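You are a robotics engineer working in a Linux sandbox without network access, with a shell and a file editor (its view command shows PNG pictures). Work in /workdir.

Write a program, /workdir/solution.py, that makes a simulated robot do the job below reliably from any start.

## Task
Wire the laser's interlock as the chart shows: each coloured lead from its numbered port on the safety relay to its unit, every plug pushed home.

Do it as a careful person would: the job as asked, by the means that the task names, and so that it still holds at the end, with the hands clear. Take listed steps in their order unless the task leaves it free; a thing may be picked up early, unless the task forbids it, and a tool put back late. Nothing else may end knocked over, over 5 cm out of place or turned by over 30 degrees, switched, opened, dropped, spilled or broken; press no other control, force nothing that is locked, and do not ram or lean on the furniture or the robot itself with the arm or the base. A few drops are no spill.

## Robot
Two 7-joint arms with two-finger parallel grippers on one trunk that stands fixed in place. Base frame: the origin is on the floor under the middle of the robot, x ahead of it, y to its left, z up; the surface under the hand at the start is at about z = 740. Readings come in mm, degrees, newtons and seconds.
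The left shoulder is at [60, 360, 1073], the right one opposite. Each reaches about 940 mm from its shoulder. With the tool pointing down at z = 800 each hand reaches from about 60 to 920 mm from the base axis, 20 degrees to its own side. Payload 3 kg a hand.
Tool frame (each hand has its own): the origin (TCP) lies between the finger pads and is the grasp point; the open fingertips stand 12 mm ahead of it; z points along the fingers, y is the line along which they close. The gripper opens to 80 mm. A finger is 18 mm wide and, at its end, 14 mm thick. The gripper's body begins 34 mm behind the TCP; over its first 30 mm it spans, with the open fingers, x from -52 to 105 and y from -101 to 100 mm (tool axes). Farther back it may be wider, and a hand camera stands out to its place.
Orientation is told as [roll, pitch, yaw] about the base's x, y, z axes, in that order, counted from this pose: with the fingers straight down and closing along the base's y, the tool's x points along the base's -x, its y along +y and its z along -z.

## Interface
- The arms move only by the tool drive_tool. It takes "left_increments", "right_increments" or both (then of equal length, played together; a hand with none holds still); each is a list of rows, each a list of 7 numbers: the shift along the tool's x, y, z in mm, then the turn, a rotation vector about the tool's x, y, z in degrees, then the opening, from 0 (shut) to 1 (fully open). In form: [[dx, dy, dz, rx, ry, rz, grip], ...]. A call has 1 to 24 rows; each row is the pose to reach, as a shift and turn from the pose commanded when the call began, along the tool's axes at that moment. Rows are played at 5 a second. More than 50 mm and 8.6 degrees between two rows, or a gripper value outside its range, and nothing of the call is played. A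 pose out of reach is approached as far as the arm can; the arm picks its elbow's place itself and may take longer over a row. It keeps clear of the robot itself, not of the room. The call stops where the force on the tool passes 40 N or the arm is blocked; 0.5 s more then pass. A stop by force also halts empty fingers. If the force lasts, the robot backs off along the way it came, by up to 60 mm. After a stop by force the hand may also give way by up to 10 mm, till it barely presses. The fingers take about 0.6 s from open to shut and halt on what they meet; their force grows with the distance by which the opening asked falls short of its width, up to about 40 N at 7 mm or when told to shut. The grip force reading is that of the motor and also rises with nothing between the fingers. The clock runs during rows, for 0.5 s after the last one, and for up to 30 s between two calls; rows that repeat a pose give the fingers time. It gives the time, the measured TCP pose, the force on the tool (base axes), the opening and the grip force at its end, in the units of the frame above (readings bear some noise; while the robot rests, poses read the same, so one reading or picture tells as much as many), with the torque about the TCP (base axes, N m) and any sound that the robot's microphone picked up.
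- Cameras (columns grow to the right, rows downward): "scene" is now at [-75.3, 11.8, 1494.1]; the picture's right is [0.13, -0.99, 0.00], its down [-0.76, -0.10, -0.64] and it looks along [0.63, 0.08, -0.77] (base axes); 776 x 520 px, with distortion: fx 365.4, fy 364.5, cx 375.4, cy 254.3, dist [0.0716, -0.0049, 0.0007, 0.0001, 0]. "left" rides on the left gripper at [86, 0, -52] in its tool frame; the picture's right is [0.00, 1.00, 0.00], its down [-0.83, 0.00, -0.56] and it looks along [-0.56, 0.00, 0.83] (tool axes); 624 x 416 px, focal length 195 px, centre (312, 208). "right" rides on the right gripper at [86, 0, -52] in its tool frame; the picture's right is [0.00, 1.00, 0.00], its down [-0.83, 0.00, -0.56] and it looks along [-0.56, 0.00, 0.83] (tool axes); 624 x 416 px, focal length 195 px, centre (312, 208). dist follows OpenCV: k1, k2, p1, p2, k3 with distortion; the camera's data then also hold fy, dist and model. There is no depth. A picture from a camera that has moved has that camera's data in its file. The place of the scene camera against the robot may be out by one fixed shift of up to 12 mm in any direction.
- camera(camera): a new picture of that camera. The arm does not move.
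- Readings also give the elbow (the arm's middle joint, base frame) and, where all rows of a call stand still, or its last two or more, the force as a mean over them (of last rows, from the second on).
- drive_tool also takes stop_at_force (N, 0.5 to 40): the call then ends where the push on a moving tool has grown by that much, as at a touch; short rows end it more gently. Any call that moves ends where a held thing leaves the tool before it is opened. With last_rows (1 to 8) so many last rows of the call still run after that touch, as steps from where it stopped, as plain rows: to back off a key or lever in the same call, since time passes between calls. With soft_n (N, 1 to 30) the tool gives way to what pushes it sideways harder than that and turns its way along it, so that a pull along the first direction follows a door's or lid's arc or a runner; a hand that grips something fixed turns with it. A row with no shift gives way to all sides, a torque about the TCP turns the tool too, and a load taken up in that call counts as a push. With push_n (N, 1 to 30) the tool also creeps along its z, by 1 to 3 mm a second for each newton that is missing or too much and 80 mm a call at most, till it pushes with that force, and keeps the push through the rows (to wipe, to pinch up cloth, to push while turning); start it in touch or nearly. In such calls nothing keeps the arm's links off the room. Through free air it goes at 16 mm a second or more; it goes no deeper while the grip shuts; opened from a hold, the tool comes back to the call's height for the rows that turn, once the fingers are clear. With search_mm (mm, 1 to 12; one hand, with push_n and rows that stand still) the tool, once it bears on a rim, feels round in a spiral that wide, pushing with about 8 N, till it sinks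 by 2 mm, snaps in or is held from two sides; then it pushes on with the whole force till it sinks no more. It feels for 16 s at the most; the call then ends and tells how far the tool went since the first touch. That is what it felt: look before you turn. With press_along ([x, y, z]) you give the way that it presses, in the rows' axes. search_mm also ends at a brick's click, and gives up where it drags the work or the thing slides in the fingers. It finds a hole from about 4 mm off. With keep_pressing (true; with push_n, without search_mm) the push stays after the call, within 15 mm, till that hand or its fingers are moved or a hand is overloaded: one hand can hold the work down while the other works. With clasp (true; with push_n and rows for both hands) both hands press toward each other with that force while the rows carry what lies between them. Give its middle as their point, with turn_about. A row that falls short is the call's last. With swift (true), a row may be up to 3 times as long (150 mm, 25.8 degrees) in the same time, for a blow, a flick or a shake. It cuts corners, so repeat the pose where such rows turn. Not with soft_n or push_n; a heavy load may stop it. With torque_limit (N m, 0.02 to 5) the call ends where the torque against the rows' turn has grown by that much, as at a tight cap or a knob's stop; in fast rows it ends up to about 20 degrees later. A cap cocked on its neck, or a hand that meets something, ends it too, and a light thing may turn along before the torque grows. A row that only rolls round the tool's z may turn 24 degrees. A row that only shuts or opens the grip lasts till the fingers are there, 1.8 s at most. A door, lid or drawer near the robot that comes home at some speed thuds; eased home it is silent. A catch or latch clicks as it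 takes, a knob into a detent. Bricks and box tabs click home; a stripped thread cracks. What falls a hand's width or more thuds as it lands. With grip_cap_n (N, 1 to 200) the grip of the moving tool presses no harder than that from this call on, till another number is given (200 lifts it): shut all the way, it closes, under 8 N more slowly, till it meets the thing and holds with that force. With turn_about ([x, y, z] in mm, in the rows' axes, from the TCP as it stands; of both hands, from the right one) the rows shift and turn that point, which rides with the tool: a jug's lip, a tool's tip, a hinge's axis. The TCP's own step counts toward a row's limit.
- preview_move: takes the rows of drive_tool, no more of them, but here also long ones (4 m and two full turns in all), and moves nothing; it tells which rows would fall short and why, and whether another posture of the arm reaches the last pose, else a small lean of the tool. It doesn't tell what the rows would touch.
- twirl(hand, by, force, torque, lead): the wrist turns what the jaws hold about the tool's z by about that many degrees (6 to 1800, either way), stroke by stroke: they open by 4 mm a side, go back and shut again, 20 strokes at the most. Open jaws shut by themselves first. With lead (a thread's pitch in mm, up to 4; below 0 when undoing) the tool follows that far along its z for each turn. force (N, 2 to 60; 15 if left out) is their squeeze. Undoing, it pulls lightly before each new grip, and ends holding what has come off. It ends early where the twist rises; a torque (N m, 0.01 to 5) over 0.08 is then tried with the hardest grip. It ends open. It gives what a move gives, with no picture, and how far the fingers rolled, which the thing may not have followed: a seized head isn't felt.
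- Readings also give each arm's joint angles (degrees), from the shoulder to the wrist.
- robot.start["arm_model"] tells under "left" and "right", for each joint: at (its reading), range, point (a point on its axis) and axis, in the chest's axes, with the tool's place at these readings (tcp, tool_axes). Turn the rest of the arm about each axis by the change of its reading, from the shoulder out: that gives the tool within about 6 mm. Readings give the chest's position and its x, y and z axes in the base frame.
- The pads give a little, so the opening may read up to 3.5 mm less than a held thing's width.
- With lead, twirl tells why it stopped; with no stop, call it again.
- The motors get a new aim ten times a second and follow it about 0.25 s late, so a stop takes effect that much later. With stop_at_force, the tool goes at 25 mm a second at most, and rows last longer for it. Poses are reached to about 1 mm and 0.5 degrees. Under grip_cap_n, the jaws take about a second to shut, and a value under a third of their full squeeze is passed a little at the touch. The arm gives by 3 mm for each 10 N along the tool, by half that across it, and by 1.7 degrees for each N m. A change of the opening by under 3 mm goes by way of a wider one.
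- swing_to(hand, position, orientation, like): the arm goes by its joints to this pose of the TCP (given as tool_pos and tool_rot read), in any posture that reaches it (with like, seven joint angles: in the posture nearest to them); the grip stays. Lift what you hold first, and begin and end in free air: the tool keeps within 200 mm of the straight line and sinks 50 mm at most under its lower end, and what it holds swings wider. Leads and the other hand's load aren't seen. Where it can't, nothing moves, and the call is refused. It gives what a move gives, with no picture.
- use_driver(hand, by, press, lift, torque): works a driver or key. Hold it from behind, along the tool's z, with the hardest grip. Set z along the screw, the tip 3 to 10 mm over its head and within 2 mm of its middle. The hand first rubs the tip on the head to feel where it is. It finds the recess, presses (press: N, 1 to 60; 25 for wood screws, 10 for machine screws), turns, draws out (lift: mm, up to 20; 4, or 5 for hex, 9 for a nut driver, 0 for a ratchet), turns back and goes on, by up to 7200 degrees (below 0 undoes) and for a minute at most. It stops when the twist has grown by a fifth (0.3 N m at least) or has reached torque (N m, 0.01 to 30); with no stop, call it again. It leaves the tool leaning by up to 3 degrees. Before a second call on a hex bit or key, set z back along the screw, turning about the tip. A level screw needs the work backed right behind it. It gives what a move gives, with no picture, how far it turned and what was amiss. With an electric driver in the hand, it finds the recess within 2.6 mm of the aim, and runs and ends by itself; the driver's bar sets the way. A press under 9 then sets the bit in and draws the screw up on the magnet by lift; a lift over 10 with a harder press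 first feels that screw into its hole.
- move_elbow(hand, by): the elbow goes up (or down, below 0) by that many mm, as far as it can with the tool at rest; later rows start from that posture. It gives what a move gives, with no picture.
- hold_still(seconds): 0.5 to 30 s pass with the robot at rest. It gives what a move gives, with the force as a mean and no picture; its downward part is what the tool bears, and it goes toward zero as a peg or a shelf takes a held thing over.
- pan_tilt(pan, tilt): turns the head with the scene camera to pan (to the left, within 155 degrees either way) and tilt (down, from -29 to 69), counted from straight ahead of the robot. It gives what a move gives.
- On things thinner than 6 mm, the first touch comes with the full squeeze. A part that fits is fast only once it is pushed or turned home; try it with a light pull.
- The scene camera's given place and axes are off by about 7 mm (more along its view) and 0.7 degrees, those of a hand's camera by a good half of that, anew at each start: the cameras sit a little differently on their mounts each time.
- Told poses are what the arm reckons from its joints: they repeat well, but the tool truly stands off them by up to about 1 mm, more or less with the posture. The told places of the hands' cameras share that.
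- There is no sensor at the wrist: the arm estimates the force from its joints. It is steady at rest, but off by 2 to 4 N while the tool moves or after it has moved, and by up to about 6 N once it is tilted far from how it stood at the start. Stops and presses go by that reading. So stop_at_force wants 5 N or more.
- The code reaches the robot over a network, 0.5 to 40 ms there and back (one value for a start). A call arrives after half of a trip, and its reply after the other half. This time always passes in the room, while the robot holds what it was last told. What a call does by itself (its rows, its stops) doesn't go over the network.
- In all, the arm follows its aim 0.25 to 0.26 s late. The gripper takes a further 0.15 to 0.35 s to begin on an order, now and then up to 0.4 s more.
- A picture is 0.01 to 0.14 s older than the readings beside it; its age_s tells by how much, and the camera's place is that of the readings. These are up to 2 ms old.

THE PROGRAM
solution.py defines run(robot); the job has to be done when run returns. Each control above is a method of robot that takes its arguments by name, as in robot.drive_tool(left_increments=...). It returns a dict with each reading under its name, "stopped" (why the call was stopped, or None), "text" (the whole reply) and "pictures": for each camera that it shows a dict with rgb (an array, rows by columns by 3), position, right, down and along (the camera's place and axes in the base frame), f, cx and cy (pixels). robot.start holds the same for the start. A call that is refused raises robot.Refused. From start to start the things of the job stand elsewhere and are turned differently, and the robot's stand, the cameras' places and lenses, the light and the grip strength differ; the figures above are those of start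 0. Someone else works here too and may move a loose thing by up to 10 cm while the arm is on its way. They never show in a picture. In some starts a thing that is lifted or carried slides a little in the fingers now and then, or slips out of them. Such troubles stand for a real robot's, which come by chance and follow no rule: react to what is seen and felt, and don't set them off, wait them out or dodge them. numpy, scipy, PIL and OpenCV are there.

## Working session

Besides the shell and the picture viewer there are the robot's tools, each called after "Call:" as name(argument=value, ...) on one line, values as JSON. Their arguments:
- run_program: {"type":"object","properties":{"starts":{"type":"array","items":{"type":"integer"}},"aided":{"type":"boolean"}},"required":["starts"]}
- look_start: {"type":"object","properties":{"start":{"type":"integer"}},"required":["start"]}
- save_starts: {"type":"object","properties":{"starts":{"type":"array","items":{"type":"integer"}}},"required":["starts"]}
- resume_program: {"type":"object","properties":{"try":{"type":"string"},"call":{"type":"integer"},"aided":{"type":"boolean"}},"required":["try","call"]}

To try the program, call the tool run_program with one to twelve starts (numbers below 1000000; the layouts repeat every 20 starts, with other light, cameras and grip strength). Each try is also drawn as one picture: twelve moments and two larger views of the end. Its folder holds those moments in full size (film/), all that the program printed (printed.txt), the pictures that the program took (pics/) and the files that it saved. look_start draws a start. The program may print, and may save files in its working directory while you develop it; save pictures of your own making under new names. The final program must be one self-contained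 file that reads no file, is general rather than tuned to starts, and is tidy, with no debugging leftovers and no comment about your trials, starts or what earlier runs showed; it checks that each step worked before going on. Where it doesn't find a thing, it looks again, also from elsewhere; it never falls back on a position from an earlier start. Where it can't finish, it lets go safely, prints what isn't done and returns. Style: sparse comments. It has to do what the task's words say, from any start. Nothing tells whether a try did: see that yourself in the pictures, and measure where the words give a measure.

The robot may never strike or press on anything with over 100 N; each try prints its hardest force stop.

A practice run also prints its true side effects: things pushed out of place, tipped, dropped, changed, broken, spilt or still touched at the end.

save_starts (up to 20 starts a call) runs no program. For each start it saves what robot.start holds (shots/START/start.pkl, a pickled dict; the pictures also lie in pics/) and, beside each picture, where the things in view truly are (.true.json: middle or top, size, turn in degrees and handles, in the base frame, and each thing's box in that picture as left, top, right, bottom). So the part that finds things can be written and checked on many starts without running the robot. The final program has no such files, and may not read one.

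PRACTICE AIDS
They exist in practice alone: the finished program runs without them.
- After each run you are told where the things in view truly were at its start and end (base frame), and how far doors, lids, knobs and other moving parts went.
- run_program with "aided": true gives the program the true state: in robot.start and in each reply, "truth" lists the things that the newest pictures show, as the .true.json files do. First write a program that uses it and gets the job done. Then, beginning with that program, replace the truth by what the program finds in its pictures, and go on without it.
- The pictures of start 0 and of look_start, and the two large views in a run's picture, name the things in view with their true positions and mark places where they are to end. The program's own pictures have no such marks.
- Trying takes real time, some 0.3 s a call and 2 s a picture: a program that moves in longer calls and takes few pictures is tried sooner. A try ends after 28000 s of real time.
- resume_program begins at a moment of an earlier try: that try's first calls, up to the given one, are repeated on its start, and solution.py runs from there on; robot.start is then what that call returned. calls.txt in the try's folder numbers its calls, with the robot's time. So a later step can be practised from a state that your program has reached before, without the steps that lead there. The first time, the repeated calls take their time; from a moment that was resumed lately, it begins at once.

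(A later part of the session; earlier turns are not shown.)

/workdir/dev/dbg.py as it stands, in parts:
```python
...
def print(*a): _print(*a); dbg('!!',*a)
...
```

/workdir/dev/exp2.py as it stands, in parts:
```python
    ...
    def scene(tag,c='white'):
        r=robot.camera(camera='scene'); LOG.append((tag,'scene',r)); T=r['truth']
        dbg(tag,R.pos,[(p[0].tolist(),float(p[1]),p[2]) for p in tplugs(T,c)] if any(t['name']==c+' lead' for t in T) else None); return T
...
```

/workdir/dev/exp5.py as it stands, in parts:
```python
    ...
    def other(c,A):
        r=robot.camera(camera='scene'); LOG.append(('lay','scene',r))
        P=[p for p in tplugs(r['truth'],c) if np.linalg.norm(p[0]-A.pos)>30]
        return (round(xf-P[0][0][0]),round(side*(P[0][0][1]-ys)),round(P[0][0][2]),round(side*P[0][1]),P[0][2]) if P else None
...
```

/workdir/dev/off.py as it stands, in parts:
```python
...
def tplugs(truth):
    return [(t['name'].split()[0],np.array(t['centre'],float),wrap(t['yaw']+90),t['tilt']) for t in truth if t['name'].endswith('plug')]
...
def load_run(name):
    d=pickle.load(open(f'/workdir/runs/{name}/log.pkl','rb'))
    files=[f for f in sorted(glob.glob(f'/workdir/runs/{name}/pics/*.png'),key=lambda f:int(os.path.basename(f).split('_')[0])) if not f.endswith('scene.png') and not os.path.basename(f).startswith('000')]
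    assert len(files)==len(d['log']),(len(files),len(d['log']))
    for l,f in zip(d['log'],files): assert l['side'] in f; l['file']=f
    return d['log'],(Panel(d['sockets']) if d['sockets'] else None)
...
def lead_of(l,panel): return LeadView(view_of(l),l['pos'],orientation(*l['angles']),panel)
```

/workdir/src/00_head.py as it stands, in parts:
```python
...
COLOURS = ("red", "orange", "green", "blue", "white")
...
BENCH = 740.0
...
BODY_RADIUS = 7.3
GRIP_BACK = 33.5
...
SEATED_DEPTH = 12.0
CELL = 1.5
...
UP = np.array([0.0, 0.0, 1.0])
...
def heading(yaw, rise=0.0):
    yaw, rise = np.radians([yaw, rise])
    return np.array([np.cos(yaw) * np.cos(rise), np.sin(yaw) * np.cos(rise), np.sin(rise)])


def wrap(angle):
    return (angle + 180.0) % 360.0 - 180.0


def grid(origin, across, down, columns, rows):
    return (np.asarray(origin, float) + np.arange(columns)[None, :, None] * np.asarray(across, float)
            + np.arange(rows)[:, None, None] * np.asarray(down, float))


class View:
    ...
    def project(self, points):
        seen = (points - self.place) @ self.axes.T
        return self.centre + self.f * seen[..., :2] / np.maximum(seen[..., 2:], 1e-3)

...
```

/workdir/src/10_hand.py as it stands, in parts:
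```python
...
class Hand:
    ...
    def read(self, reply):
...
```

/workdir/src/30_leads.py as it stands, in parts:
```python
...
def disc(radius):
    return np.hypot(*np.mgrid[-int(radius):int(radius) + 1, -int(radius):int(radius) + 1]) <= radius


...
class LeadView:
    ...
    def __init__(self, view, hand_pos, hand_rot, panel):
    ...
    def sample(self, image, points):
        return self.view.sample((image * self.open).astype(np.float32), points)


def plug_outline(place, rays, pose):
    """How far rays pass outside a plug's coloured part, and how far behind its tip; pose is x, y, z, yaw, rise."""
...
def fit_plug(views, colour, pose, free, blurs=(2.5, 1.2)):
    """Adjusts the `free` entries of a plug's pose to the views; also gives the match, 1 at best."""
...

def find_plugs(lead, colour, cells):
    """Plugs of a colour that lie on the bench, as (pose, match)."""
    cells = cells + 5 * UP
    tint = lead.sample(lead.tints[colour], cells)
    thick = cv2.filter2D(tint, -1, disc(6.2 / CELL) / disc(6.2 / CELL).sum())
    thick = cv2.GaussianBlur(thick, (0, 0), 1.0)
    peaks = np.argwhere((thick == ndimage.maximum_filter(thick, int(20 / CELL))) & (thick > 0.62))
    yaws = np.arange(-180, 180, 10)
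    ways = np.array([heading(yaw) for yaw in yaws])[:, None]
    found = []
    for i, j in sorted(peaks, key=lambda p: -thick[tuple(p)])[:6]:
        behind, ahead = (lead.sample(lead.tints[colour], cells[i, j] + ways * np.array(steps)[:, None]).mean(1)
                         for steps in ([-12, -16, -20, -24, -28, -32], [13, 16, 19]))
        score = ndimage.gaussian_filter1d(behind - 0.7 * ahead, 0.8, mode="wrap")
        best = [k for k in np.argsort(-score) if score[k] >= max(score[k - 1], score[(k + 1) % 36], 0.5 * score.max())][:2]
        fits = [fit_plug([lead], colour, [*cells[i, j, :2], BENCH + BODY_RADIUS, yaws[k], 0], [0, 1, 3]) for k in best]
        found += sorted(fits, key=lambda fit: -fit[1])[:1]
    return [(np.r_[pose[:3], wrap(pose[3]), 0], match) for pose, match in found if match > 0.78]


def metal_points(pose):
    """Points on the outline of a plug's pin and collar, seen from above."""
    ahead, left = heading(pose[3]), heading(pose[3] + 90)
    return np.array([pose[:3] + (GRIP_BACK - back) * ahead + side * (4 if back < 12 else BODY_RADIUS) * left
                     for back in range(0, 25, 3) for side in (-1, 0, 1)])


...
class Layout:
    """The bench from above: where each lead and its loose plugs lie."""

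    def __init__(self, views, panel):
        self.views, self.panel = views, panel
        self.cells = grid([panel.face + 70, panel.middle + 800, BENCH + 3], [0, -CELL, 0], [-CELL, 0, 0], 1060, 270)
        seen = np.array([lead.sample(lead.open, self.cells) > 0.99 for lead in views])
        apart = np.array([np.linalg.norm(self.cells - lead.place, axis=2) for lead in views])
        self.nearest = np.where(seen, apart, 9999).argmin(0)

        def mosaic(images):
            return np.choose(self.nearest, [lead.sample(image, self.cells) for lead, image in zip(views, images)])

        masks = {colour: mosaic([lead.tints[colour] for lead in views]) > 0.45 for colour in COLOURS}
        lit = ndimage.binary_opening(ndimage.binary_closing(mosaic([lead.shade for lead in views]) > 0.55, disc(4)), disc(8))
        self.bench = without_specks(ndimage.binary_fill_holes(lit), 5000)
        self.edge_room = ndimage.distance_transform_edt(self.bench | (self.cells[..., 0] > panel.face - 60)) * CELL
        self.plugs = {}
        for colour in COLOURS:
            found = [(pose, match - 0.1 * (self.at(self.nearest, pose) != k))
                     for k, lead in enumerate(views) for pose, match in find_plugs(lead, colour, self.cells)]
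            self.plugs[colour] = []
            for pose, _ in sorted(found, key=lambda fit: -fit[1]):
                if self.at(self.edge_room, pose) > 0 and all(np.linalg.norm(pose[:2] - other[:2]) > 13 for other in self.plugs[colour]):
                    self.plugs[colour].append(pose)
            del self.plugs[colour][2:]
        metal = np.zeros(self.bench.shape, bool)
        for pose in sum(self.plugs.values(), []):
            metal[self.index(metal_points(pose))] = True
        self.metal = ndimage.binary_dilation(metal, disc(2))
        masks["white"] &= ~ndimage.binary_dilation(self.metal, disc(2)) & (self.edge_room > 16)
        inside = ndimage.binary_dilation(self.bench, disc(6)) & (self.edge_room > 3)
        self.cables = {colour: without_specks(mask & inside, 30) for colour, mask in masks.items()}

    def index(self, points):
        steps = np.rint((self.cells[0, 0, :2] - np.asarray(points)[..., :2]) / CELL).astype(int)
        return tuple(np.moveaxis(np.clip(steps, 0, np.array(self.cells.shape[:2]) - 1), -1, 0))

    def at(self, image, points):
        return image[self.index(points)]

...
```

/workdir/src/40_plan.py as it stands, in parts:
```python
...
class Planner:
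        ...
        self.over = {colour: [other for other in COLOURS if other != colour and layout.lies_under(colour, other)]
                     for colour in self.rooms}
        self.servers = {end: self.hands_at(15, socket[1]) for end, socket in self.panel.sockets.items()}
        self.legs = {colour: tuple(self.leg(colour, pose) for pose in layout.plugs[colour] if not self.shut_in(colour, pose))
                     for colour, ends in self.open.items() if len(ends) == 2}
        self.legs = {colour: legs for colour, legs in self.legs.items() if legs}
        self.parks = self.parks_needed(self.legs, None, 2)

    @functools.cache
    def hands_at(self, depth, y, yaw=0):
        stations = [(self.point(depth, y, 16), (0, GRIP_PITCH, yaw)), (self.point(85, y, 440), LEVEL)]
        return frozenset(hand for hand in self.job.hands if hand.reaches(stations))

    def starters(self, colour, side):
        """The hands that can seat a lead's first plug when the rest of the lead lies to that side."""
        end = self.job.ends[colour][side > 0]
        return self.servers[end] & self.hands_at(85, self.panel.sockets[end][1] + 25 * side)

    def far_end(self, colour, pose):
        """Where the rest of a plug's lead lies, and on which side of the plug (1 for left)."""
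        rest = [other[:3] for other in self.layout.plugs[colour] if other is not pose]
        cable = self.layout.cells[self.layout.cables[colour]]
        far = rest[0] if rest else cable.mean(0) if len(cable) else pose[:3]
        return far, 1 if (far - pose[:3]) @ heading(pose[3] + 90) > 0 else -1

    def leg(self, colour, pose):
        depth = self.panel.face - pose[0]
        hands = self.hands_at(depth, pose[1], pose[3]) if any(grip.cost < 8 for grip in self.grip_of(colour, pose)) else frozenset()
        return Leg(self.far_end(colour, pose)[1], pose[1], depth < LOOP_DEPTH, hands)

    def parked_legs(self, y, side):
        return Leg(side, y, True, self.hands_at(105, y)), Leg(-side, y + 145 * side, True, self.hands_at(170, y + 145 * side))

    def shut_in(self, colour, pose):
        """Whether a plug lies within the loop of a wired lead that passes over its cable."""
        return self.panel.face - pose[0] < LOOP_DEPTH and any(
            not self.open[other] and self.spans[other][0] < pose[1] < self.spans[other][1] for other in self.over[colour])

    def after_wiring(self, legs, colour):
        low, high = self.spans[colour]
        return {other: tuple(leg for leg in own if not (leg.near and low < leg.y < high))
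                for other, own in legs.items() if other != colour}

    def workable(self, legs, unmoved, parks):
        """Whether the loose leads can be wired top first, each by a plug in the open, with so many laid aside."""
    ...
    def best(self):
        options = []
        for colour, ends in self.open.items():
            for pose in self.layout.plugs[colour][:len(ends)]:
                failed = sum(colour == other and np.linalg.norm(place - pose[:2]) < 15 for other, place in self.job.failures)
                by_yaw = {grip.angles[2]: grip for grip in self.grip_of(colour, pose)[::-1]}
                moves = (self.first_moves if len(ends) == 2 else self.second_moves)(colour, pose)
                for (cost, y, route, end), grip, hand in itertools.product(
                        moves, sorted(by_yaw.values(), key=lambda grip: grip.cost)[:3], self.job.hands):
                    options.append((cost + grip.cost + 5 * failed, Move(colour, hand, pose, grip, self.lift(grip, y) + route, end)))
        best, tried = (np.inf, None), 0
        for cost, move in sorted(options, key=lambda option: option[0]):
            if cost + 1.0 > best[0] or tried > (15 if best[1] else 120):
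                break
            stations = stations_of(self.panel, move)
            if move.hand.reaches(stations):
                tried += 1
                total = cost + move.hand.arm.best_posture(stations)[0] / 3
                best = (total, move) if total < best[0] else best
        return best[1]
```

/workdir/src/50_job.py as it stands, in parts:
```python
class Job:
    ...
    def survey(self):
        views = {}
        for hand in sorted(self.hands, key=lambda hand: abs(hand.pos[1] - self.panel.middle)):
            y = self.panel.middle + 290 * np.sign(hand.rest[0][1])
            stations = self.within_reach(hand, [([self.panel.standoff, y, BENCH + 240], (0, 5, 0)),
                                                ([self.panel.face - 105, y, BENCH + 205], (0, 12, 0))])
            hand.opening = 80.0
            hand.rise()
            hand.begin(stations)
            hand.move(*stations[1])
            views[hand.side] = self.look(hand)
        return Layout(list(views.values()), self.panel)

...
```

```bash
cd /workdir; python3 - <<'E'
import re
s=open('src/30_leads.py').read()
a=s.index('def find_plugs'); b=s.index('def metal_points')
new='''@functools.cache
def plug_templates():
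    """A plug's outline from above for every ten degrees of yaw."""
    rays = grid([18 * CELL, 18 * CELL, -1e4], [0, -CELL, 0], [-CELL, 0, 0], 37, 37).reshape(-1, 3) / 1e4
    outlines = (plug_outline(1e4 * UP, rays / np.linalg.norm(rays, axis=1, keepdims=True), np.array([0, 0, 0, yaw, 0]))[0]
                for yaw in range(0, 360, 10))
    return [(0.5 - 0.5 * np.tanh(outline / 1.5)).reshape(37, 37).astype(np.float32) for outline in outlines]


def find_plugs(lead, colour, cells, allowed):
    """Plugs of a colour that lie on the bench, as (pose, match)."""
    cells = cells + 5 * UP
    tint = lead.sample(lead.tints[colour], cells)
    thick = cv2.GaussianBlur(cv2.filter2D(tint, -1, disc(6.2 / CELL) / disc(6.2 / CELL).sum()), (0, 0), 1.0) * allowed
    peaks = np.argwhere((thick == ndimage.maximum_filter(thick, int(20 / CELL))) & (thick > 0.55))
    found = []
    for i, j in sorted(peaks, key=lambda p: -thick[tuple(p)])[:6]:
        patch = np.pad(tint, 23)[i:i + 47, j:j + 47]
        scores = np.array([cv2.matchTemplate(patch, template, cv2.TM_CCOEFF_NORMED) for template in plug_templates()])
        score = scores.max((1, 2))
        fits = []
        for k in [k for k in np.argsort(-score) if score[k] >= max(score[k - 1], score[(k + 1) % 36], 0.8 * score.max())][:2]:
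            place = cells[i, j, :2] - CELL * (np.array(np.unravel_index(scores[k].argmax(), scores[k].shape)) - 5)
            fits.append(fit_plug([lead], colour, [*place, BENCH + BODY_RADIUS, 10 * k, 0], [0, 1, 3]))
        found += sorted(fits, key=lambda fit: -fit[1])[:1]
    return [(np.r_[pose[:3], wrap(pose[3]), 0], match) for pose, match in found if match > 0.75]


'''
s=s[:a]+new+s[b:]
s=s.replace('''    def __init__(self, views, panel):
        self.views, self.panel = views, panel
        self.cells''','''    def __init__(self, views, panel, seated):
        self.views, self.panel = views, panel
        self.cells''')
s=s.replace('''                     for k, lead in enumerate(views) for pose, match in find_plugs(lead, colour, self.cells)]
''','''                     for k, lead in enumerate(views)
                     for pose, match in find_plugs(lead, colour, self.cells, self.search_area(lead, seated[colour]))]
''')
s=s.replace('''                if self.at(self.edge_room, pose) > 0 and all(np.linalg.norm(pose[:2] - other[:2]) > 13 for other in self.plugs[colour]):
''','''                if all(np.linalg.norm(pose[:2] - other[:2]) > 13 for other in self.plugs[colour]):
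''')
s=s.replace('''    def index(self, points):
''','''    def search_area(self, lead, ends):
        """The bench, less what lies behind the plugs that are already in these sockets."""
        area = self.edge_room > 0
        for end in ends:
            ray = self.panel.sockets[end] - [GRIP_BACK - SEATED_DEPTH + 5, 0, 0] - lead.place
            area &= np.linalg.norm(self.cells - lead.place - ray * (BENCH + 5 - lead.place[2]) / ray[2], axis=2) > 26
        return area

    def index(self, points):
''')
open('src/30_leads.py','w').write(s)
s=open('src/50_job.py').read()
s=s.replace("return Layout(list(views.values()), self.panel)","return Layout(list(views.values()), self.panel, {colour: self.seated & set(ends) for colour, ends in self.ends.items()})")
open('src/50_job.py','w').write(s)
E
cat > dev/t_lay.py <<'E'
exec(open('/workdir/dev/off.py').read())
ENDS={'green': [1, 'DOOR'], 'red': ['STOP', 2], 'orange': [3, 'BEACON'], 'white': ['KEY', 4], 'blue': [5, 'SHUTTER']}
tot=miss=false=0; errs=[]; ms=[]
for r in sys.argv[1:]:
    log,P=load_run(r)
    S=[l for l in log if l['tag']=='survey']
    for a,b in zip(S[::2],S[1::2]):
        t=time.process_time(); V=[lead_of(l,P) for l in (a,b)]
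        lay=Layout(V,P,{c:a['seated']&set(e) for c,e in ENDS.items()}); t=time.process_time()-t
        T={(c,tuple(p)):(y,ti) for l in (a,b) for c,p,y,ti in tplugs(l['truth'] or [])}
        T=[(c,np.array(p)-5*heading(y),y,ti) for (c,p),(y,ti) in T.items() if not (p[0]>P.face-25 and p[2]>770)]
        o=np.array([P.face,P.sockets[3][1],740])
        for c,p,y,ti in T:
            tot+=1; m=[q for q in lay.plugs[c] if np.linalg.norm(q[:2]-p[:2])<14 and abs(wrap(q[3]-y))<25]
            if not m: miss+=1; print(r,b['n'],'MISS',c,(p-o).round(),y,ti)
            else: errs.append([*(m[0][:2]-p[:2]),wrap(m[0][3]-y)])
        for c in COLOURS:
            for q in lay.plugs[c]:
                if not any(c==d and np.linalg.norm(q[:2]-p[:2])<14 and abs(wrap(q[3]-y))<25 for d,p,y,_ in T): false+=1; print(r,b['n'],'FALSE',c,(q[:3]-o).round(),round(q[3]))
print(tot,miss,false,'cpu',t,np.percentile(np.abs(errs),[50,95,100],axis=0))
E
python3 dev/t_lay.py 011_start0 011_start8 011_start11 011_start13
```

```text
011_start0 92 FALSE green [  -7. -148.    7.] -1
011_start0 118 FALSE green [  -8. -147.    7.] -1
011_start0 118 FALSE green [-8. 50.  7.] 0
011_start0 148 FALSE orange [ -8. -35.   7.] 0
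011_start0 148 FALSE green [  -9. -148.    7.] -2
011_start0 148 FALSE green [ -6. 129.   7.] -3
011_start0 174 FALSE orange [ -10. -256.    7.] 0
011_start0 174 FALSE orange [ -9. -35.   7.] 3
011_start0 174 FALSE green [  -8. -149.    7.] -4
011_start0 174 FALSE green [-7. 50.  7.] 1
011_start0 203 FALSE red [ -9. 267.   7.] -1
011_start0 203 FALSE orange [ -8. -35.   7.] 1
011_start0 203 FALSE orange [  -9. -256.    7.] -1
011_start0 203 FALSE green [  -9. -149.    7.] -3
011_start0 203 FALSE green [-8. 50.  7.] 1
011_start0 228 FALSE red [ -8. 268.   7.] 0
011_start0 228 FALSE red [-8.  8.  7.] 1
011_start0 228 FALSE orange [ -10. -256.    7.] 0
011_start0 228 FALSE orange [ -9. -35.   7.] 3
011_start0 228 FALSE green [-7. 50.  7.] 1
011_start0 228 FALSE green [  -9. -148.    7.] -1
011_start0 259 FALSE red [-8.  7.  7.] 0
011_start0 259 FALSE red [ -8. 267.   7.] 1
011_start0 259 FALSE orange [  -9. -256.    7.] -1
011_start0 259 FALSE orange [ -8. -35.   7.] 2
011_start0 259 FALSE green [  -8. -148.    7.] -1
011_start0 259 FALSE green [  -6. -231.    7.] 3
011_start0 259 FALSE blue [  -4. -121.    7.] 3
011_start0 286 FALSE red [-8.  7.  7.] 1
011_start0 286 FALSE red [ -9. 266.   7.] 0
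011_start0 286 FALSE orange [ -10. -256.    7.] -1
011_start0 286 FALSE orange [ -8. -36.   7.] 2
011_start0 286 FALSE green [-7. 49.  7.] 1
011_start0 286 FALSE green [  -9. -148.    7.] -2
011_start0 286 FALSE blue [  -8. -363.    7.] -5
011_start0 286 FALSE blue [ -6. -39.   7.] -1
011_start8 88 FALSE red [-8.  9.  7.] 2
011_start8 113 FALSE red [-7.  9.  7.] 1
011_start8 113 FALSE red [ -8. 268.   7.] 1
011_start8 139 FALSE red [-8.  9.  7.] 1
011_start8 139 FALSE red [ -8. 268.   7.] 1
011_start8 169 FALSE red [-9. 10.  7.] 1
011_start8 169 FALSE red [ -8. 268.   7.] 1
011_start8 169 FALSE blue [ -8. -41.   7.] -3
011_start8 194 FALSE red [-8. 11.  7.] 1
011_start8 194 FALSE red [ -9. 268.   7.] -1
011_start8 194 FALSE blue [ -5. -40.   7.] -2
011_start8 194 FALSE blue [  -7. -115.    7.] 1
011_start8 223 FALSE red [-8. 10.  7.] 1
011_start8 223 FALSE red [ -8. 268.   7.] 0
011_start8 223 FALSE green [  -9. -225.    7.] 3
011_start8 223 FALSE blue [ -11. -363.    7.] -2
011_start8 223 FALSE blue [  -8. -116.    7.] 1
011_start8 249 FALSE red [-8. 11.  7.] 1
011_start8 249 FALSE red [-10. 268.   7.] 1
011_start8 249 FALSE green [-9. 53.  7.] 1
011_start8 249 FALSE green [  -8. -224.    7.] 4
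011_start8 249 FALSE blue [ -11. -363.    7.] -2
011_start8 249 FALSE blue [ -5. -40.   7.] -2
011_start8 280 FALSE red [-8. 10.  7.] 0
011_start8 280 FALSE red [ -9. 268.   7.] 0
011_start8 280 FALSE green [-10.  53.   7.] 2
011_start8 280 FALSE green [  -8. -148.    7.] -3
011_start8 280 FALSE blue [  -8. -116.    7.] 2
011_start8 280 FALSE blue [ -7. -40.   7.] 1
011_start8 310 FALSE red [-8. 10.  7.] 1
011_start8 310 FALSE red [ -7. 267.   7.] -1
011_start8 310 FALSE orange [ -9. -30.   7.] -2
011_start8 310 FALSE green [-9. 52.  7.] 1
011_start8 310 FALSE green [  -9. -148.    7.] -3
011_start8 310 FALSE blue [ -6. -40.   7.] -1
011_start8 310 FALSE blue [  -7. -117.    7.] 1
011_start8 335 FALSE red [ -8. 268.   7.] 0
011_start8 335 FALSE red [-9. 10.  7.] 0
011_start8 335 FALSE orange [ -9. -29.   7.] 1
011_start8 335 FALSE orange [ -12. -256.    7.] -2
011_start8 335 FALSE green [-8. 52.  7.] 1
011_start8 335 FALSE green [  -7. -148.    7.] -3
011_start8 335 FALSE blue [  -8. -116.    7.] 1
011_start8 335 FALSE blue [ -8. -40.   7.] 0
011_start11 62 FALSE red [-7.  9.  7.] 2
011_start11 87 FALSE red [-7.  9.  7.] 1
011_start11 87 FALSE red [ -8. 268.   7.] 2
011_start11 101 FALSE red [ -8. 268.   7.] 0
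011_start11 101 FALSE red [-8.  9.  7.] 1
011_start11 130 MISS green [-140.   -4.    7.] 158.0 90
011_start11 130 MISS green [-121.   11.    7.] 121.0 90
011_start11 130 FALSE red [ -8. 268.   7.] 0
011_start11 130 FALSE red [-8.  9.  7.] 1
011_start11 130 FALSE green [-148.    1.    7.] -22
011_start11 130 FALSE green [-126.   20.    7.] -59
011_start11 130 FALSE blue [  -9. -363.    7.] 0
011_start11 155 MISS green [-140.   -4.    7.] 158.0 90
011_start11 155 MISS green [-121.   11.    7.] 121.0 90
011_start11 155 FALSE red [-7. 10.  7.] 2
011_start11 155 FALSE red [ -8. 268.   7.] 1
011_start11 155 FALSE green [-148.    1.    7.] -22
011_start11 155 FALSE green [-126.   20.    7.] -59
011_start11 155 FALSE blue [  -8. -362.    7.] -1
011_start11 155 FALSE blue [ -4. -37.   7.] -2
011_start11 184 MISS green [-125.  -61.    7.] -154.0 90
011_start11 184 FALSE red [ -8. 268.   7.] 0
011_start11 184 FALSE red [-7. 10.  7.] 2
011_start11 184 FALSE green [-132.  -65.    7.] 26
011_start11 184 FALSE green [  -7. -146.    7.] -2
011_start11 184 FALSE blue [  -7. -362.    7.] -1
011_start11 184 FALSE blue [ -5. -37.   7.] -2
011_start11 211 FALSE red [ -7. 268.   7.] 1
011_start11 211 FALSE red [-7.  9.  7.] 1
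011_start11 211 FALSE green [-7. 51.  7.] 2
011_start11 211 FALSE green [  -9. -146.    7.] -4
011_start11 211 FALSE blue [  -8. -363.    7.] -2
011_start11 211 FALSE blue [-124. -199.    7.] -103
011_start11 241 FALSE red [-8.  9.  7.] 0
011_start11 241 FALSE red [ -9. 268.   7.] 2
011_start11 241 FALSE orange [ -7. -33.   7.] 0
011_start11 241 FALSE green [-9. 52.  7.] 2
011_start11 241 FALSE green [ -7. 131.   7.] -4
011_start11 241 FALSE blue [-126. -196.    7.] -109
011_start11 241 FALSE blue [ -6. -38.   7.] -3
011_start11 267 FALSE red [-7. 10.  7.] 1
011_start11 267 FALSE red [ -9. 268.   7.] 1
011_start11 267 FALSE orange [  -9. -255.    7.] -3
011_start11 267 FALSE orange [ -8. -32.   7.] 3
011_start11 267 FALSE green [  -7. -147.    7.] -4
011_start11 267 FALSE green [-8. 52.  7.] 2
011_start11 267 FALSE blue [  -8. -363.    7.] -1
011_start11 267 FALSE blue [ -6. -38.   7.] -2
011_start11 297 FALSE red [-8.  9.  7.] 0
011_start11 297 FALSE red [ -9. 268.   7.] 0
011_start11 297 FALSE orange [ -9. -32.   7.] 3
011_start11 297 FALSE orange [  -9. -255.    7.] -2
011_start11 297 FALSE green [  -8. -146.    7.] -3
011_start11 297 FALSE green [-8. 52.  7.] 3
011_start11 297 FALSE blue [  -8. -362.    7.] -1
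011_start11 297 FALSE blue [-126. -196.    7.] -108
011_start11 297 FALSE white [-6.  6.  7.] 0
011_start13 92 FALSE green [-6. 51.  7.] 0
011_start13 119 FALSE green [ -8. 127.   7.] -1
011_start13 119 FALSE green [  -6. -226.    7.] 1
011_start13 148 FALSE orange [ -8. -33.   7.] 1
011_start13 148 FALSE green [  -9. -149.    7.] 0
011_start13 148 FALSE green [ -7. 127.   7.] -2
011_start13 175 FALSE orange [ -10. -257.    7.] 0
011_start13 175 FALSE orange [-9. 42.  7.] -2
011_start13 175 FALSE green [  -9. -150.    7.] -1
011_start13 175 FALSE green [-9. 51.  7.] 0
011_start13 204 FALSE red [ -9. 268.   7.] -2
011_start13 204 FALSE orange [ -12. -257.    7.] -1
011_start13 204 FALSE orange [ -9. -33.   7.] 2
011_start13 204 FALSE green [-8. 51.  7.] 2
011_start13 204 FALSE green [ -7. 127.   7.] -3
011_start13 230 FALSE red [-10. 269.   7.] 1
011_start13 230 FALSE red [-10.  10.   7.] 0
011_start13 230 FALSE orange [ -11. -257.    7.] -1
011_start13 230 FALSE orange [ -9. -32.   7.] 3
011_start13 230 FALSE green [  -9. -149.    7.] -2
011_start13 230 FALSE green [ -7. 128.   7.] -1
011_start13 261 FALSE red [ -9. 269.   7.] 0
011_start13 261 FALSE red [-10.  10.   7.] 1
011_start13 261 FALSE orange [-10.  43.   7.] -2
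011_start13 261 FALSE orange [-139. -206.    7.] -96
011_start13 261 FALSE green [ -10. -149.    7.] -1
011_start13 261 FALSE green [  -7. -226.    7.] 1
011_start13 261 FALSE blue [ -8. -41.   7.] -1
011_start13 291 FALSE red [-9. 10.  7.] 2
011_start13 291 FALSE red [-10. 269.   7.] 0
011_start13 291 FALSE orange [ -9. -32.   7.] 2
011_start13 291 FALSE orange [-9. 42.  7.] 0
011_start13 291 FALSE green [ -10. -150.    7.] -2
011_start13 291 FALSE green [-9. 52.  7.] 3
011_start13 291 FALSE blue [  -6. -118.    7.] -1
011_start13 317 FALSE red [-8. 10.  7.] 2
011_start13 317 FALSE red [-10. 269.   7.] 0
011_start13 317 FALSE orange [ -11. -257.    7.] -2
011_start13 317 FALSE orange [-10. -33.   7.] 2
011_start13 317 FALSE green [-10.  51.   7.] 2
011_start13 317 FALSE green [ -10. -149.    7.] -2
011_start13 317 FALSE blue [  -9. -364.    7.] -1
011_start13 317 FALSE blue [-131. -211.    7.] -106
011_start13 317 FALSE white [-7.  4.  7.] -1
265 5 176 cpu 3.4711752239999925 [[0.9 0.8 0.4]
 [2.1 2.3 1.6]
 [5.8 3.1 4.1]]
```

```bash
cd /workdir; python3 - <<'E'
s=open('src/30_leads.py').read()
s=s.replace('''(0, 0), 1.0) * allowed
    peaks = np.argwhere((thick == ndimage.maximum_filter(thick, int(20 / CELL))) & (thick > 0.55))
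''','''(0, 0), 1.0)
    peaks = np.argwhere((thick == ndimage.maximum_filter(thick, int(20 / CELL))) & (thick > 0.55) & allowed)
''')
s=s.replace('''        found += sorted(fits, key=lambda fit: -fit[1])[:1]
    return [(np.r_[pose[:3], wrap(pose[3]), 0], match) for pose, match in found if match > 0.75]
''','''        pose, match = max(fits, key=lambda fit: fit[1])
        collar = grid(pose[:3] + 14 * heading(pose[3]), heading(pose[3]), [0, 0, 0], 8, 1)
        found.append((np.r_[pose[:3], wrap(pose[3]), 0], match - 0.12 * lead.sample(lead.tints[colour], collar).mean()))
    return [(pose, match) for pose, match in found if match > 0.75]
''')
open('src/30_leads.py','w').write(s)
s=open('dev/t_lay.py').read()
s=s.replace("tot=miss","""_fp=find_plugs; MS={}
def find_plugs(*a):
    r=_fp(*a)
    for p,m in r: MS[tuple(p)]=m
    return r
def same(q,p,y): return (np.linalg.norm(q[:2]-p[:2])<14 and abs(wrap(q[3]-y))<25) or (abs(y)>100 and np.linalg.norm(q[:2]-p[:2])<20 and abs(wrap(q[3]-y-180))<25)
tot=miss""")
s=s.replace("if np.linalg.norm(q[:2]-p[:2])<14 and abs(wrap(q[3]-y))<25]","if same(q,p,y)]").replace("np.linalg.norm(q[:2]-p[:2])<14 and abs(wrap(q[3]-y))<25 for","same(q,p,y) for")
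s=s.replace("round(q[3]))","round(q[3]),round(MS[tuple(q)],2))").replace("else: errs.append(","else: ms.append(MS[tuple(m[0])]); errs.append(").replace("print(tot,","print(np.sort(ms)[:12]*100,tot,")
open('dev/t_lay.py','w').write(s)
E
python3 dev/t_lay.py 011_start0 011_start8 011_start11 011_start13 | tail -30
```

```text
011_start11 101 FALSE red [-109.   94.    7.] 149 0.8
011_start11 130 FALSE red [-120.   95.    7.] 150 0.84
011_start11 155 FALSE red [-116.   95.    7.] 151 0.77
011_start11 155 FALSE blue [  4. 768.   7.] 82 0.82
011_start11 155 FALSE blue [   4. -842.    7.] -85 0.78
011_start11 184 FALSE red [-111.   95.    7.] 150 0.78
011_start11 184 FALSE green [-229. -131.    7.] -128 0.83
011_start11 184 FALSE blue [   3. -847.    7.] -87 0.8
011_start11 211 FALSE green [ -60. -224.    7.] -54 0.89
011_start11 211 FALSE green [-103.   97.    7.] 70 0.85
011_start11 211 FALSE blue [-124. -199.    7.] -103 0.93
011_start11 241 MISS white [-102. -312.    7.] 0.0 90
011_start11 241 FALSE orange [-176.   58.    7.] 159 0.82
011_start11 241 FALSE green [ -65. -220.    7.] -56 0.88
011_start11 241 FALSE green [-76. 121.   7.] 60 0.88
011_start11 241 FALSE blue [-126. -196.    7.] -109 0.94
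011_start11 267 FALSE green [ -63. -221.    7.] -54 0.87
011_start11 267 FALSE blue [-126. -197.    7.] -108 0.91
011_start11 297 FALSE green [ -69. -216.    7.] -57 0.9
011_start11 297 FALSE green [-82. 119.   7.] 64 0.89
011_start11 297 FALSE blue [-126. -196.    7.] -108 0.92
011_start13 261 FALSE orange [-139. -206.    7.] -96 0.86
011_start13 291 FALSE orange [-137. -210.    7.] -92 0.76
011_start13 317 FALSE red [-140.  111.    7.] 129 0.76
011_start13 317 FALSE orange [-139. -203.    7.] -94 0.82
011_start13 317 FALSE blue [-131. -211.    7.] -106 0.92
011_start13 317 FALSE blue [  4. 755.   7.] 82 0.78
[77.4 78.6 78.7 80.  80.4 82.3 84.4 86.8 87.6 88.9 89.1 89.2] 265 1 57 cpu 3.1324404079999937 [[  0.9   0.8   0.4]
 [  2.2   2.4   1.8]
 [  8.    9.1 179.9]]
```

View /workdir/runs/011_start11/film.png

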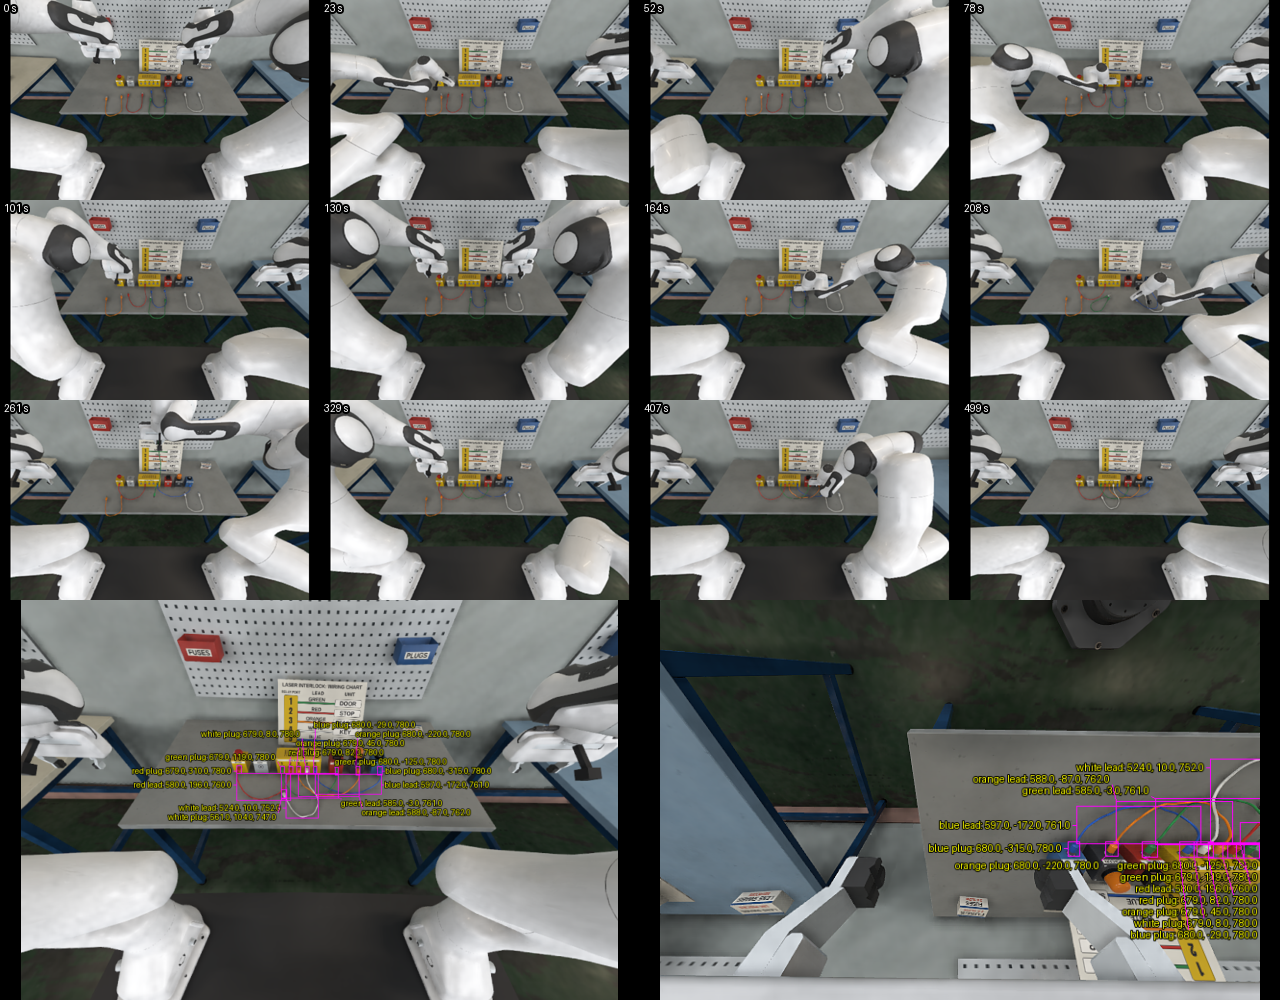

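```bash
cd /workdir; python3 - <<'E'
s=open('src/30_leads.py').read()
s=s.replace('''        collar = grid(pose[:3] + 14 * heading(pose[3]), heading(pose[3]), [0, 0, 0], 8, 1)
        found.append((np.r_[pose[:3], wrap(pose[3]), 0], match - 0.12 * lead.sample(lead.tints[colour], collar).mean()))
''','''        body, collar = (grid(pose[:3] + ahead * heading(pose[3]), step * heading(pose[3]), UP, 8, 1) for ahead, step in ((-12, 3), (14, 1)))
        match -= 0.12 * lead.sample(lead.tints[colour], collar).mean() + 0.5 * (1 - lead.sample(lead.open, body).mean())
        found.append((np.r_[pose[:3], wrap(pose[3]), 0], match))
''')
a=s.index("        self.plugs = {}\n"); b=s.index("        metal = np.zeros")
s=s[:a]+'''        self.plugs = {colour: self.loose_plugs(colour, seated[colour]) if len(seated[colour]) < 2 else [] for colour in COLOURS}
'''+s[b:]
a=s.index("    def search_area"); b=s.index("    def index(")
s=s[:a]+'''    def loose_plugs(self, colour, ends):
        """Plugs on the bench, surest first, other than those that are in the sockets `ends`."""
        found, plugs = [], []
        near_boxes = (self.edge_room > 0) & (abs(self.cells[..., 1] - self.panel.middle) < (self.panel.left - self.panel.middle + 60))
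        for k, lead in enumerate(self.views):
            area = (self.bench | near_boxes) & ndimage.maximum_filter(self.nearest == k, 41)
            for end in ends:
                ray = self.panel.sockets[end] - [GRIP_BACK - SEATED_DEPTH + 5, 0, 0] - lead.place
                area &= np.linalg.norm(self.cells - lead.place - ray * (BENCH + 5 - lead.place[2]) / ray[2], axis=2) > 26
            found += find_plugs(lead, colour, self.cells, area)
        for pose, _ in sorted(found, key=lambda fit: -fit[1]):
            if all(np.linalg.norm(pose[:2] - other[:2]) > 13 for other in plugs):
                plugs.append(pose)
        return plugs[:2 - len(ends)]

'''+s[b:]
open('src/30_leads.py','w').write(s)
E
sed -i 's/\[:len(ends)\]:/:/' src/40_plan.py; grep -n "for pose in self.layout.plugs" src/40_plan.py
python3 dev/t_lay.py 011_start0 011_start8 011_start11 011_start13 | tail -30
```

```text
203:            for pose in self.layout.plugs[colour]:
011_start8 335 MISS white [-149.   58.    7.] -34.0 90
011_start11 241 MISS white [-102. -312.    7.] 0.0 90
011_start13 36 MISS white [  -2. -477.    7.] 31.0 90
011_start13 175 MISS white [  -2. -477.    7.] 31.0 90
011_start13 230 MISS white [  -2. -477.    7.] 31.0 90
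[77.4 78.6 78.7 78.7 79.  79.9 80.  80.4 81.  84.4 85.2 85.3] 265 5 0 cpu 0.7299282930000004 [[  0.9   0.8   0.5]
 [  2.2   2.4   1.7]
 [  8.    9.1 179.9]]
```

```bash
cd /workdir; cat > dev/t_white.py <<'E'
exec(open('/workdir/dev/off.py').read())
tiles=[]; M=[]
for r in sys.argv[1:]:
    log,P=load_run(r)
    S=[l for l in log if l['tag'] in('survey',)]
    for l in S:
        L=None
        for c,p,y,t in tplugs(l['truth']):
            if p[2]>755 or abs(y)>100: continue
            L=L or lead_of(l,P)
            p=p-5*heading(y); u,v=L.view.project(p).astype(int)
            if not(20<u<604 and 20<v<300) or abs(p[1]-l['pos'][1])>310: continue
            pose,m=fit_plug([L],c,[*p[:2],BENCH+BODY_RADIUS,y,0],[0,1,3])
            b=np.s_[v-20:v+20,u-20:u+20]
            M.append((m,c,r,l['n'],np.vstack([L.view.rgb[b][...,::-1],np.dstack([(L.tints[c]*L.open)[b]*255]*3)]).astype(np.uint8)))
M.sort(key=lambda m:m[0]); print([(round(m[0],2),m[1],m[2][-2:],m[3]) for m in M[:24]])
tiles=[m[4] for m in M[:24]]; n=12
cv2.imwrite('/workdir/tmp/a.png',cv2.resize(np.vstack([np.hstack(tiles[i:i+n]) for i in range(0,len(tiles),n)]),None,fx=4,fy=4,interpolation=cv2.INTER_NEAREST))
E
python3 dev/t_white.py 011_start0 011_start8 011_start11 011_start13 | sed 's/np.float64//g'
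```

```text
[((0.72), 'white', '11', 241), ((0.77), 'white', '11', 208), ((0.79), 'white', '11', 152), ((0.79), 'white', '11', 181), ((0.8), 'white', '11', 264), ((0.82), 'white', 't8', 307), ((0.82), 'white', 't8', 335), ((0.86), 'white', 't8', 280), ((0.91), 'white', '13', 291), ((0.92), 'white', '13', 317), ((0.92), 'white', '11', 297), ((0.92), 'white', 't8', 246), ((0.92), 'white', 't8', 113), ((0.92), 'white', 't8', 169), ((0.93), 'white', '11', 208), ((0.93), 'orange', '11', 184), ((0.93), 'white', 't8', 191), ((0.93), 'orange', '11', 211), ((0.93), 'white', 't8', 220), ((0.93), 'white', 't8', 88), ((0.94), 'orange', '11', 130), ((0.94), 'orange', '11', 155), ((0.94), 'orange', '11', 101), ((0.94), 'white', '11', 181)]
```

View /workdir/tmp/a.png

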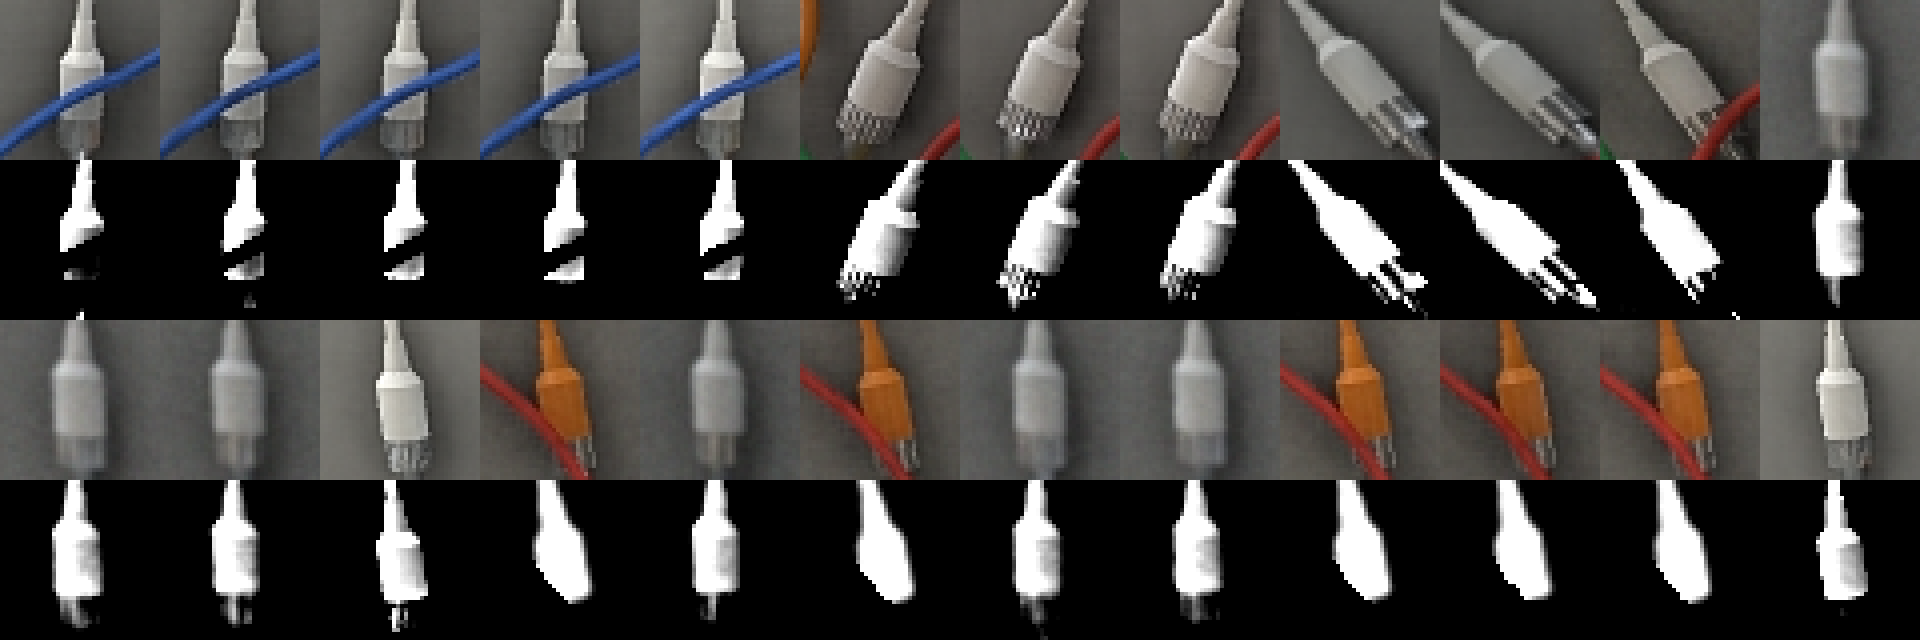

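```bash
cd /workdir; python3 - <<'E'
exec(open('/workdir/dev/off.py').read())
for s in range(20):
    T=json.load(open(glob.glob(f'shots/{s}/pics/*scene.true.json')[0]))
    T=T if isinstance(T,list) else T.get('things',T)
    if s==0: print([t['name'] for t in T]); print(T[0])
    P=tplugs(T)
    print(s,[(c[0],int(p[0]),int(p[1]),int(y)) for c,p,y,t in sorted(P,key=lambda q:-q[1][1])])
for r in (0,8,11,13):
    log,P=load_run(f'011_start{r}'); S=[l for l in log if l['tag']=='survey'][:2]
    print(r,P.face,sorted({(c[0],int(p[0]),int(p[1]),int(y)) for l in S for c,p,y,t in tplugs(l['truth'])},key=lambda q:-q[2]))
E
```

```text
['green lead', 'green plug', 'green plug', 'red lead', 'red plug', 'red plug', 'orange lead', 'orange plug', 'orange plug', 'white lead', 'white plug', 'white plug', 'blue lead', 'blue plug', 'blue plug']
{'name': 'green lead', 'centre': [382.0, -32.0, 743.0], 'corners': [[331.0, -73.0, 741.0], [459.0, -104.0, 747.0], [476.0, 15.0, 747.0], [356.0, 25.0, 742.0]], 'top_z': 747.0, 'box': [392, 270, 452, 331]}
0 [('o', 499, 397, -19), ('r', 527, 331, 16), ('o', 460, 284, -19), ('r', 561, 216, 16), ('b', 580, 142, 4), ('b', 589, 23, 4), ('g', 502, 11, -8), ('g', 485, -107, -8), ('w', 593, -165, -3), ('w', 586, -285, -3)]
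1 [('o', 603, 492, 22), ('o', 648, 380, 22), ('r', 573, 224, 34), ('b', 657, 162, 1), ('r', 676, 115, 20), ('b', 633, 46, 1), ('g', 635, -20, -32), ('g', 581, -118, -33), ('w', 712, -176, 21), ('w', 754, -289, 21)]
2 [('o', 558, 504, -28), ('o', 502, 398, -28), ('r', 510, 316, 10), ('r', 531, 198, 10), ('b', 514, 154, 2), ('g', 454, 73, -7), ('b', 519, 34, 2), ('g', 439, -45, -7), ('w', 427, -186, 14), ('w', 457, -302, 14)]
3 [('o', 558, 331, -25), ('r', 587, 264, 12), ('o', 507, 222, -25), ('r', 613, 147, 12), ('b', 640, 102, 7), ('b', 654, -17, 7), ('g', 637, -55, 0), ('g', 637, -175, 0), ('w', 630, -252, 21), ('w', 673, -364, 21)]
4 [('o', 625, 344, -2), ('o', 621, 224, -2), ('r', 690, 182, -12), ('r', 664, 65, -12), ('b', 676, 13, 7), ('g', 590, -73, 32), ('b', 692, -106, 7), ('g', 652, -177, 31), ('w', 655, -311, -6), ('w', 643, -431, -6)]
5 [('o', 618, 239, -28), ('o', 562, 133, -28), ('r', 573, 81, -14), ('b', 609, 18, 3), ('r', 528, -47, -23), ('g', 535, -72, -1), ('b', 615, -102, 3), ('g', 522, -197, -5), ('w', 529, -338, 17), ('w', 564, -452, 17)]
6 [('o', 603, 298, -14), ('r', 636, 229, 0), ('o', 571, 181, -16), ('r', 636, 109, 0), ('b', 617, 58, 3), ('g', 541, -9, -8), ('b', 623, -62, 3), ('g', 525, -128, -8), ('w', 549, -287, 14), ('w', 578, -403, 14)]
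7 [('o', 649, 386, -12), ('r', 654, 321, 17), ('o', 593, 245, -27), ('r', 692, 205, 21), ('b', 708, 148, 5), ('b', 718, 28, 5), ('g', 692, -15, 15), ('w', 695, -67, 11), ('g', 725, -130, 13), ('w', 718, -185, 11)]
8 [('o', 621, 410, 9), ('o', 640, 291, 9), ('r', 617, 223, -7), ('r', 602, 104, -7), ('b', 644, 4, -2), ('g', 564, -99, 20), ('b', 641, -116, -1), ('g', 602, -217, 18), ('w', 600, -289, 4), ('w', 609, -409, 4)]
9 [('o', 625, 247, 17), ('r', 665, 185, -11), ('o', 677, 138, 17), ('r', 636, 67, -9), ('b', 655, -20, 19), ('g', 614, -86, -8), ('b', 694, -134, 19), ('g', 621, -195, 0), ('w', 606, -247, -1), ('w', 605, -367, -1)]
10 [('o', 601, 450, -6), ('o', 589, 331, -6), ('r', 625, 266, 0), ('r', 624, 146, 0), ('b', 627, 111, -1), ('g', 624, 28, -31), ('b', 621, -9, 1), ('g', 539, -48, -25), ('w', 640, -232, -2), ('w', 635, -352, -2)]
11 [('o', 544, 396, 11), ('o', 566, 278, 11), ('r', 587, 223, 1), ('r', 590, 103, 1), ('g', 542, 30, -3), ('b', 632, 27, 7), ('g', 531, -92, -5), ('b', 644, -93, 6), ('w', 599, -267, 0), ('w', 600, -387, 0)]
12 [('o', 559, 532, 14), ('o', 588, 416, 14), ('r', 540, 328, 9), ('r', 559, 210, 9), ('b', 552, 164, 5), ('b', 562, 44, 5), ('g', 495, -3, 14), ('g', 525, -119, 14), ('w', 509, -188, -1), ('w', 507, -308, -1)]
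13 [('o', 587, 333, -20), ('r', 580, 286, 2), ('o', 549, 220, -22), ('r', 592, 166, 4), ('b', 582, 120, -3), ('b', 575, 0, -3), ('g', 589, -58, -26), ('g', 536, -166, -26), ('w', 586, -277, 31), ('w', 647, -380, 31)]
14 [('o', 549, 473, 17), ('o', 585, 358, 17), ('r', 567, 232, 15), ('b', 590, 151, -1), ('r', 593, 115, 11), ('b', 582, 36, -4), ('g', 527, -11, 15), ('w', 488, -88, -29), ('g', 567, -125, 19), ('w', 457, -190, -19)]
15 [('o', 620, 474, 6), ('o', 631, 355, 6), ('r', 573, 216, 21), ('b', 600, 138, -10), ('r', 630, 96, 20), ('b', 576, 38, -5), ('g', 559, -5, 1), ('w', 511, -82, 19), ('g', 559, -125, 1), ('w', 541, -180, 22)]
16 [('o', 674, 445, -12), ('o', 650, 327, -12), ('r', 698, 279, 0), ('b', 729, 207, 6), ('r', 696, 158, -1), ('b', 741, 88, 6), ('g', 627, 46, 5), ('g', 637, -74, 5), ('w', 732, -132, -4), ('w', 724, -252, -4)]
17 [('o', 505, 558, 19), ('o', 544, 445, 19), ('r', 580, 365, 0), ('r', 581, 245, 0), ('b', 557, 187, 2), ('g', 541, 149, 5), ('b', 564, 76, 1), ('g', 547, 29, 3), ('w', 519, -44, 29), ('w', 577, -149, 29)]
18 [('o', 646, 347, -3), ('o', 640, 227, -3), ('r', 593, 183, -14), ('b', 643, 121, -10), ('r', 564, 67, -16), ('b', 622, 3, -10), ('g', 643, -57, -26), ('g', 590, -165, -26), ('w', 633, -267, 17), ('w', 668, -382, 17)]
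19 [('o', 496, 466, -32), ('o', 433, 364, -32), ('r', 496, 205, 35), ('b', 567, 173, -10), ('r', 556, 110, 33), ('b', 547, 55, -13), ('g', 562, 8, -2), ('g', 558, -112, -2), ('w', 547, -204, -28), ('w', 491, -310, -28)]
0 646.1076363908844 [('o', 499, 397, -19), ('r', 527, 331, 16), ('o', 460, 284, -19), ('r', 561, 216, 16), ('b', 580, 142, 4), ('b', 589, 23, 4), ('g', 502, 11, -8), ('g', 485, -107, -8), ('w', 593, -165, -3), ('w', 586, -285, -3)]
8 694.0266237657753 [('o', 621, 410, 9), ('o', 640, 291, 9), ('r', 617, 223, -7), ('r', 602, 104, -7), ('b', 644, 4, -2), ('g', 564, -99, 20), ('b', 641, -116, -1), ('g', 602, -217, 18), ('w', 600, -289, 4), ('w', 609, -409, 4)]
11 696.0272283721249 [('o', 544, 396, 11), ('o', 566, 278, 11), ('r', 587, 223, 1), ('r', 590, 103, 1), ('g', 542, 30, -3), ('b', 632, 27, 7), ('g', 531, -92, -5), ('b', 644, -93, 6), ('w', 599, -267, 0), ('w', 600, -387, 0)]
13 644.9386985764914 [('o', 587, 333, -20), ('r', 580, 286, 2), ('o', 549, 220, -22), ('r', 592, 166, 4), ('b', 582, 120, -3), ('b', 575, 0, -3), ('g', 589, -58, -26), ('g', 536, -166, -26), ('w', 586, -277, 31), ('w', 647, -380, 31)]
```

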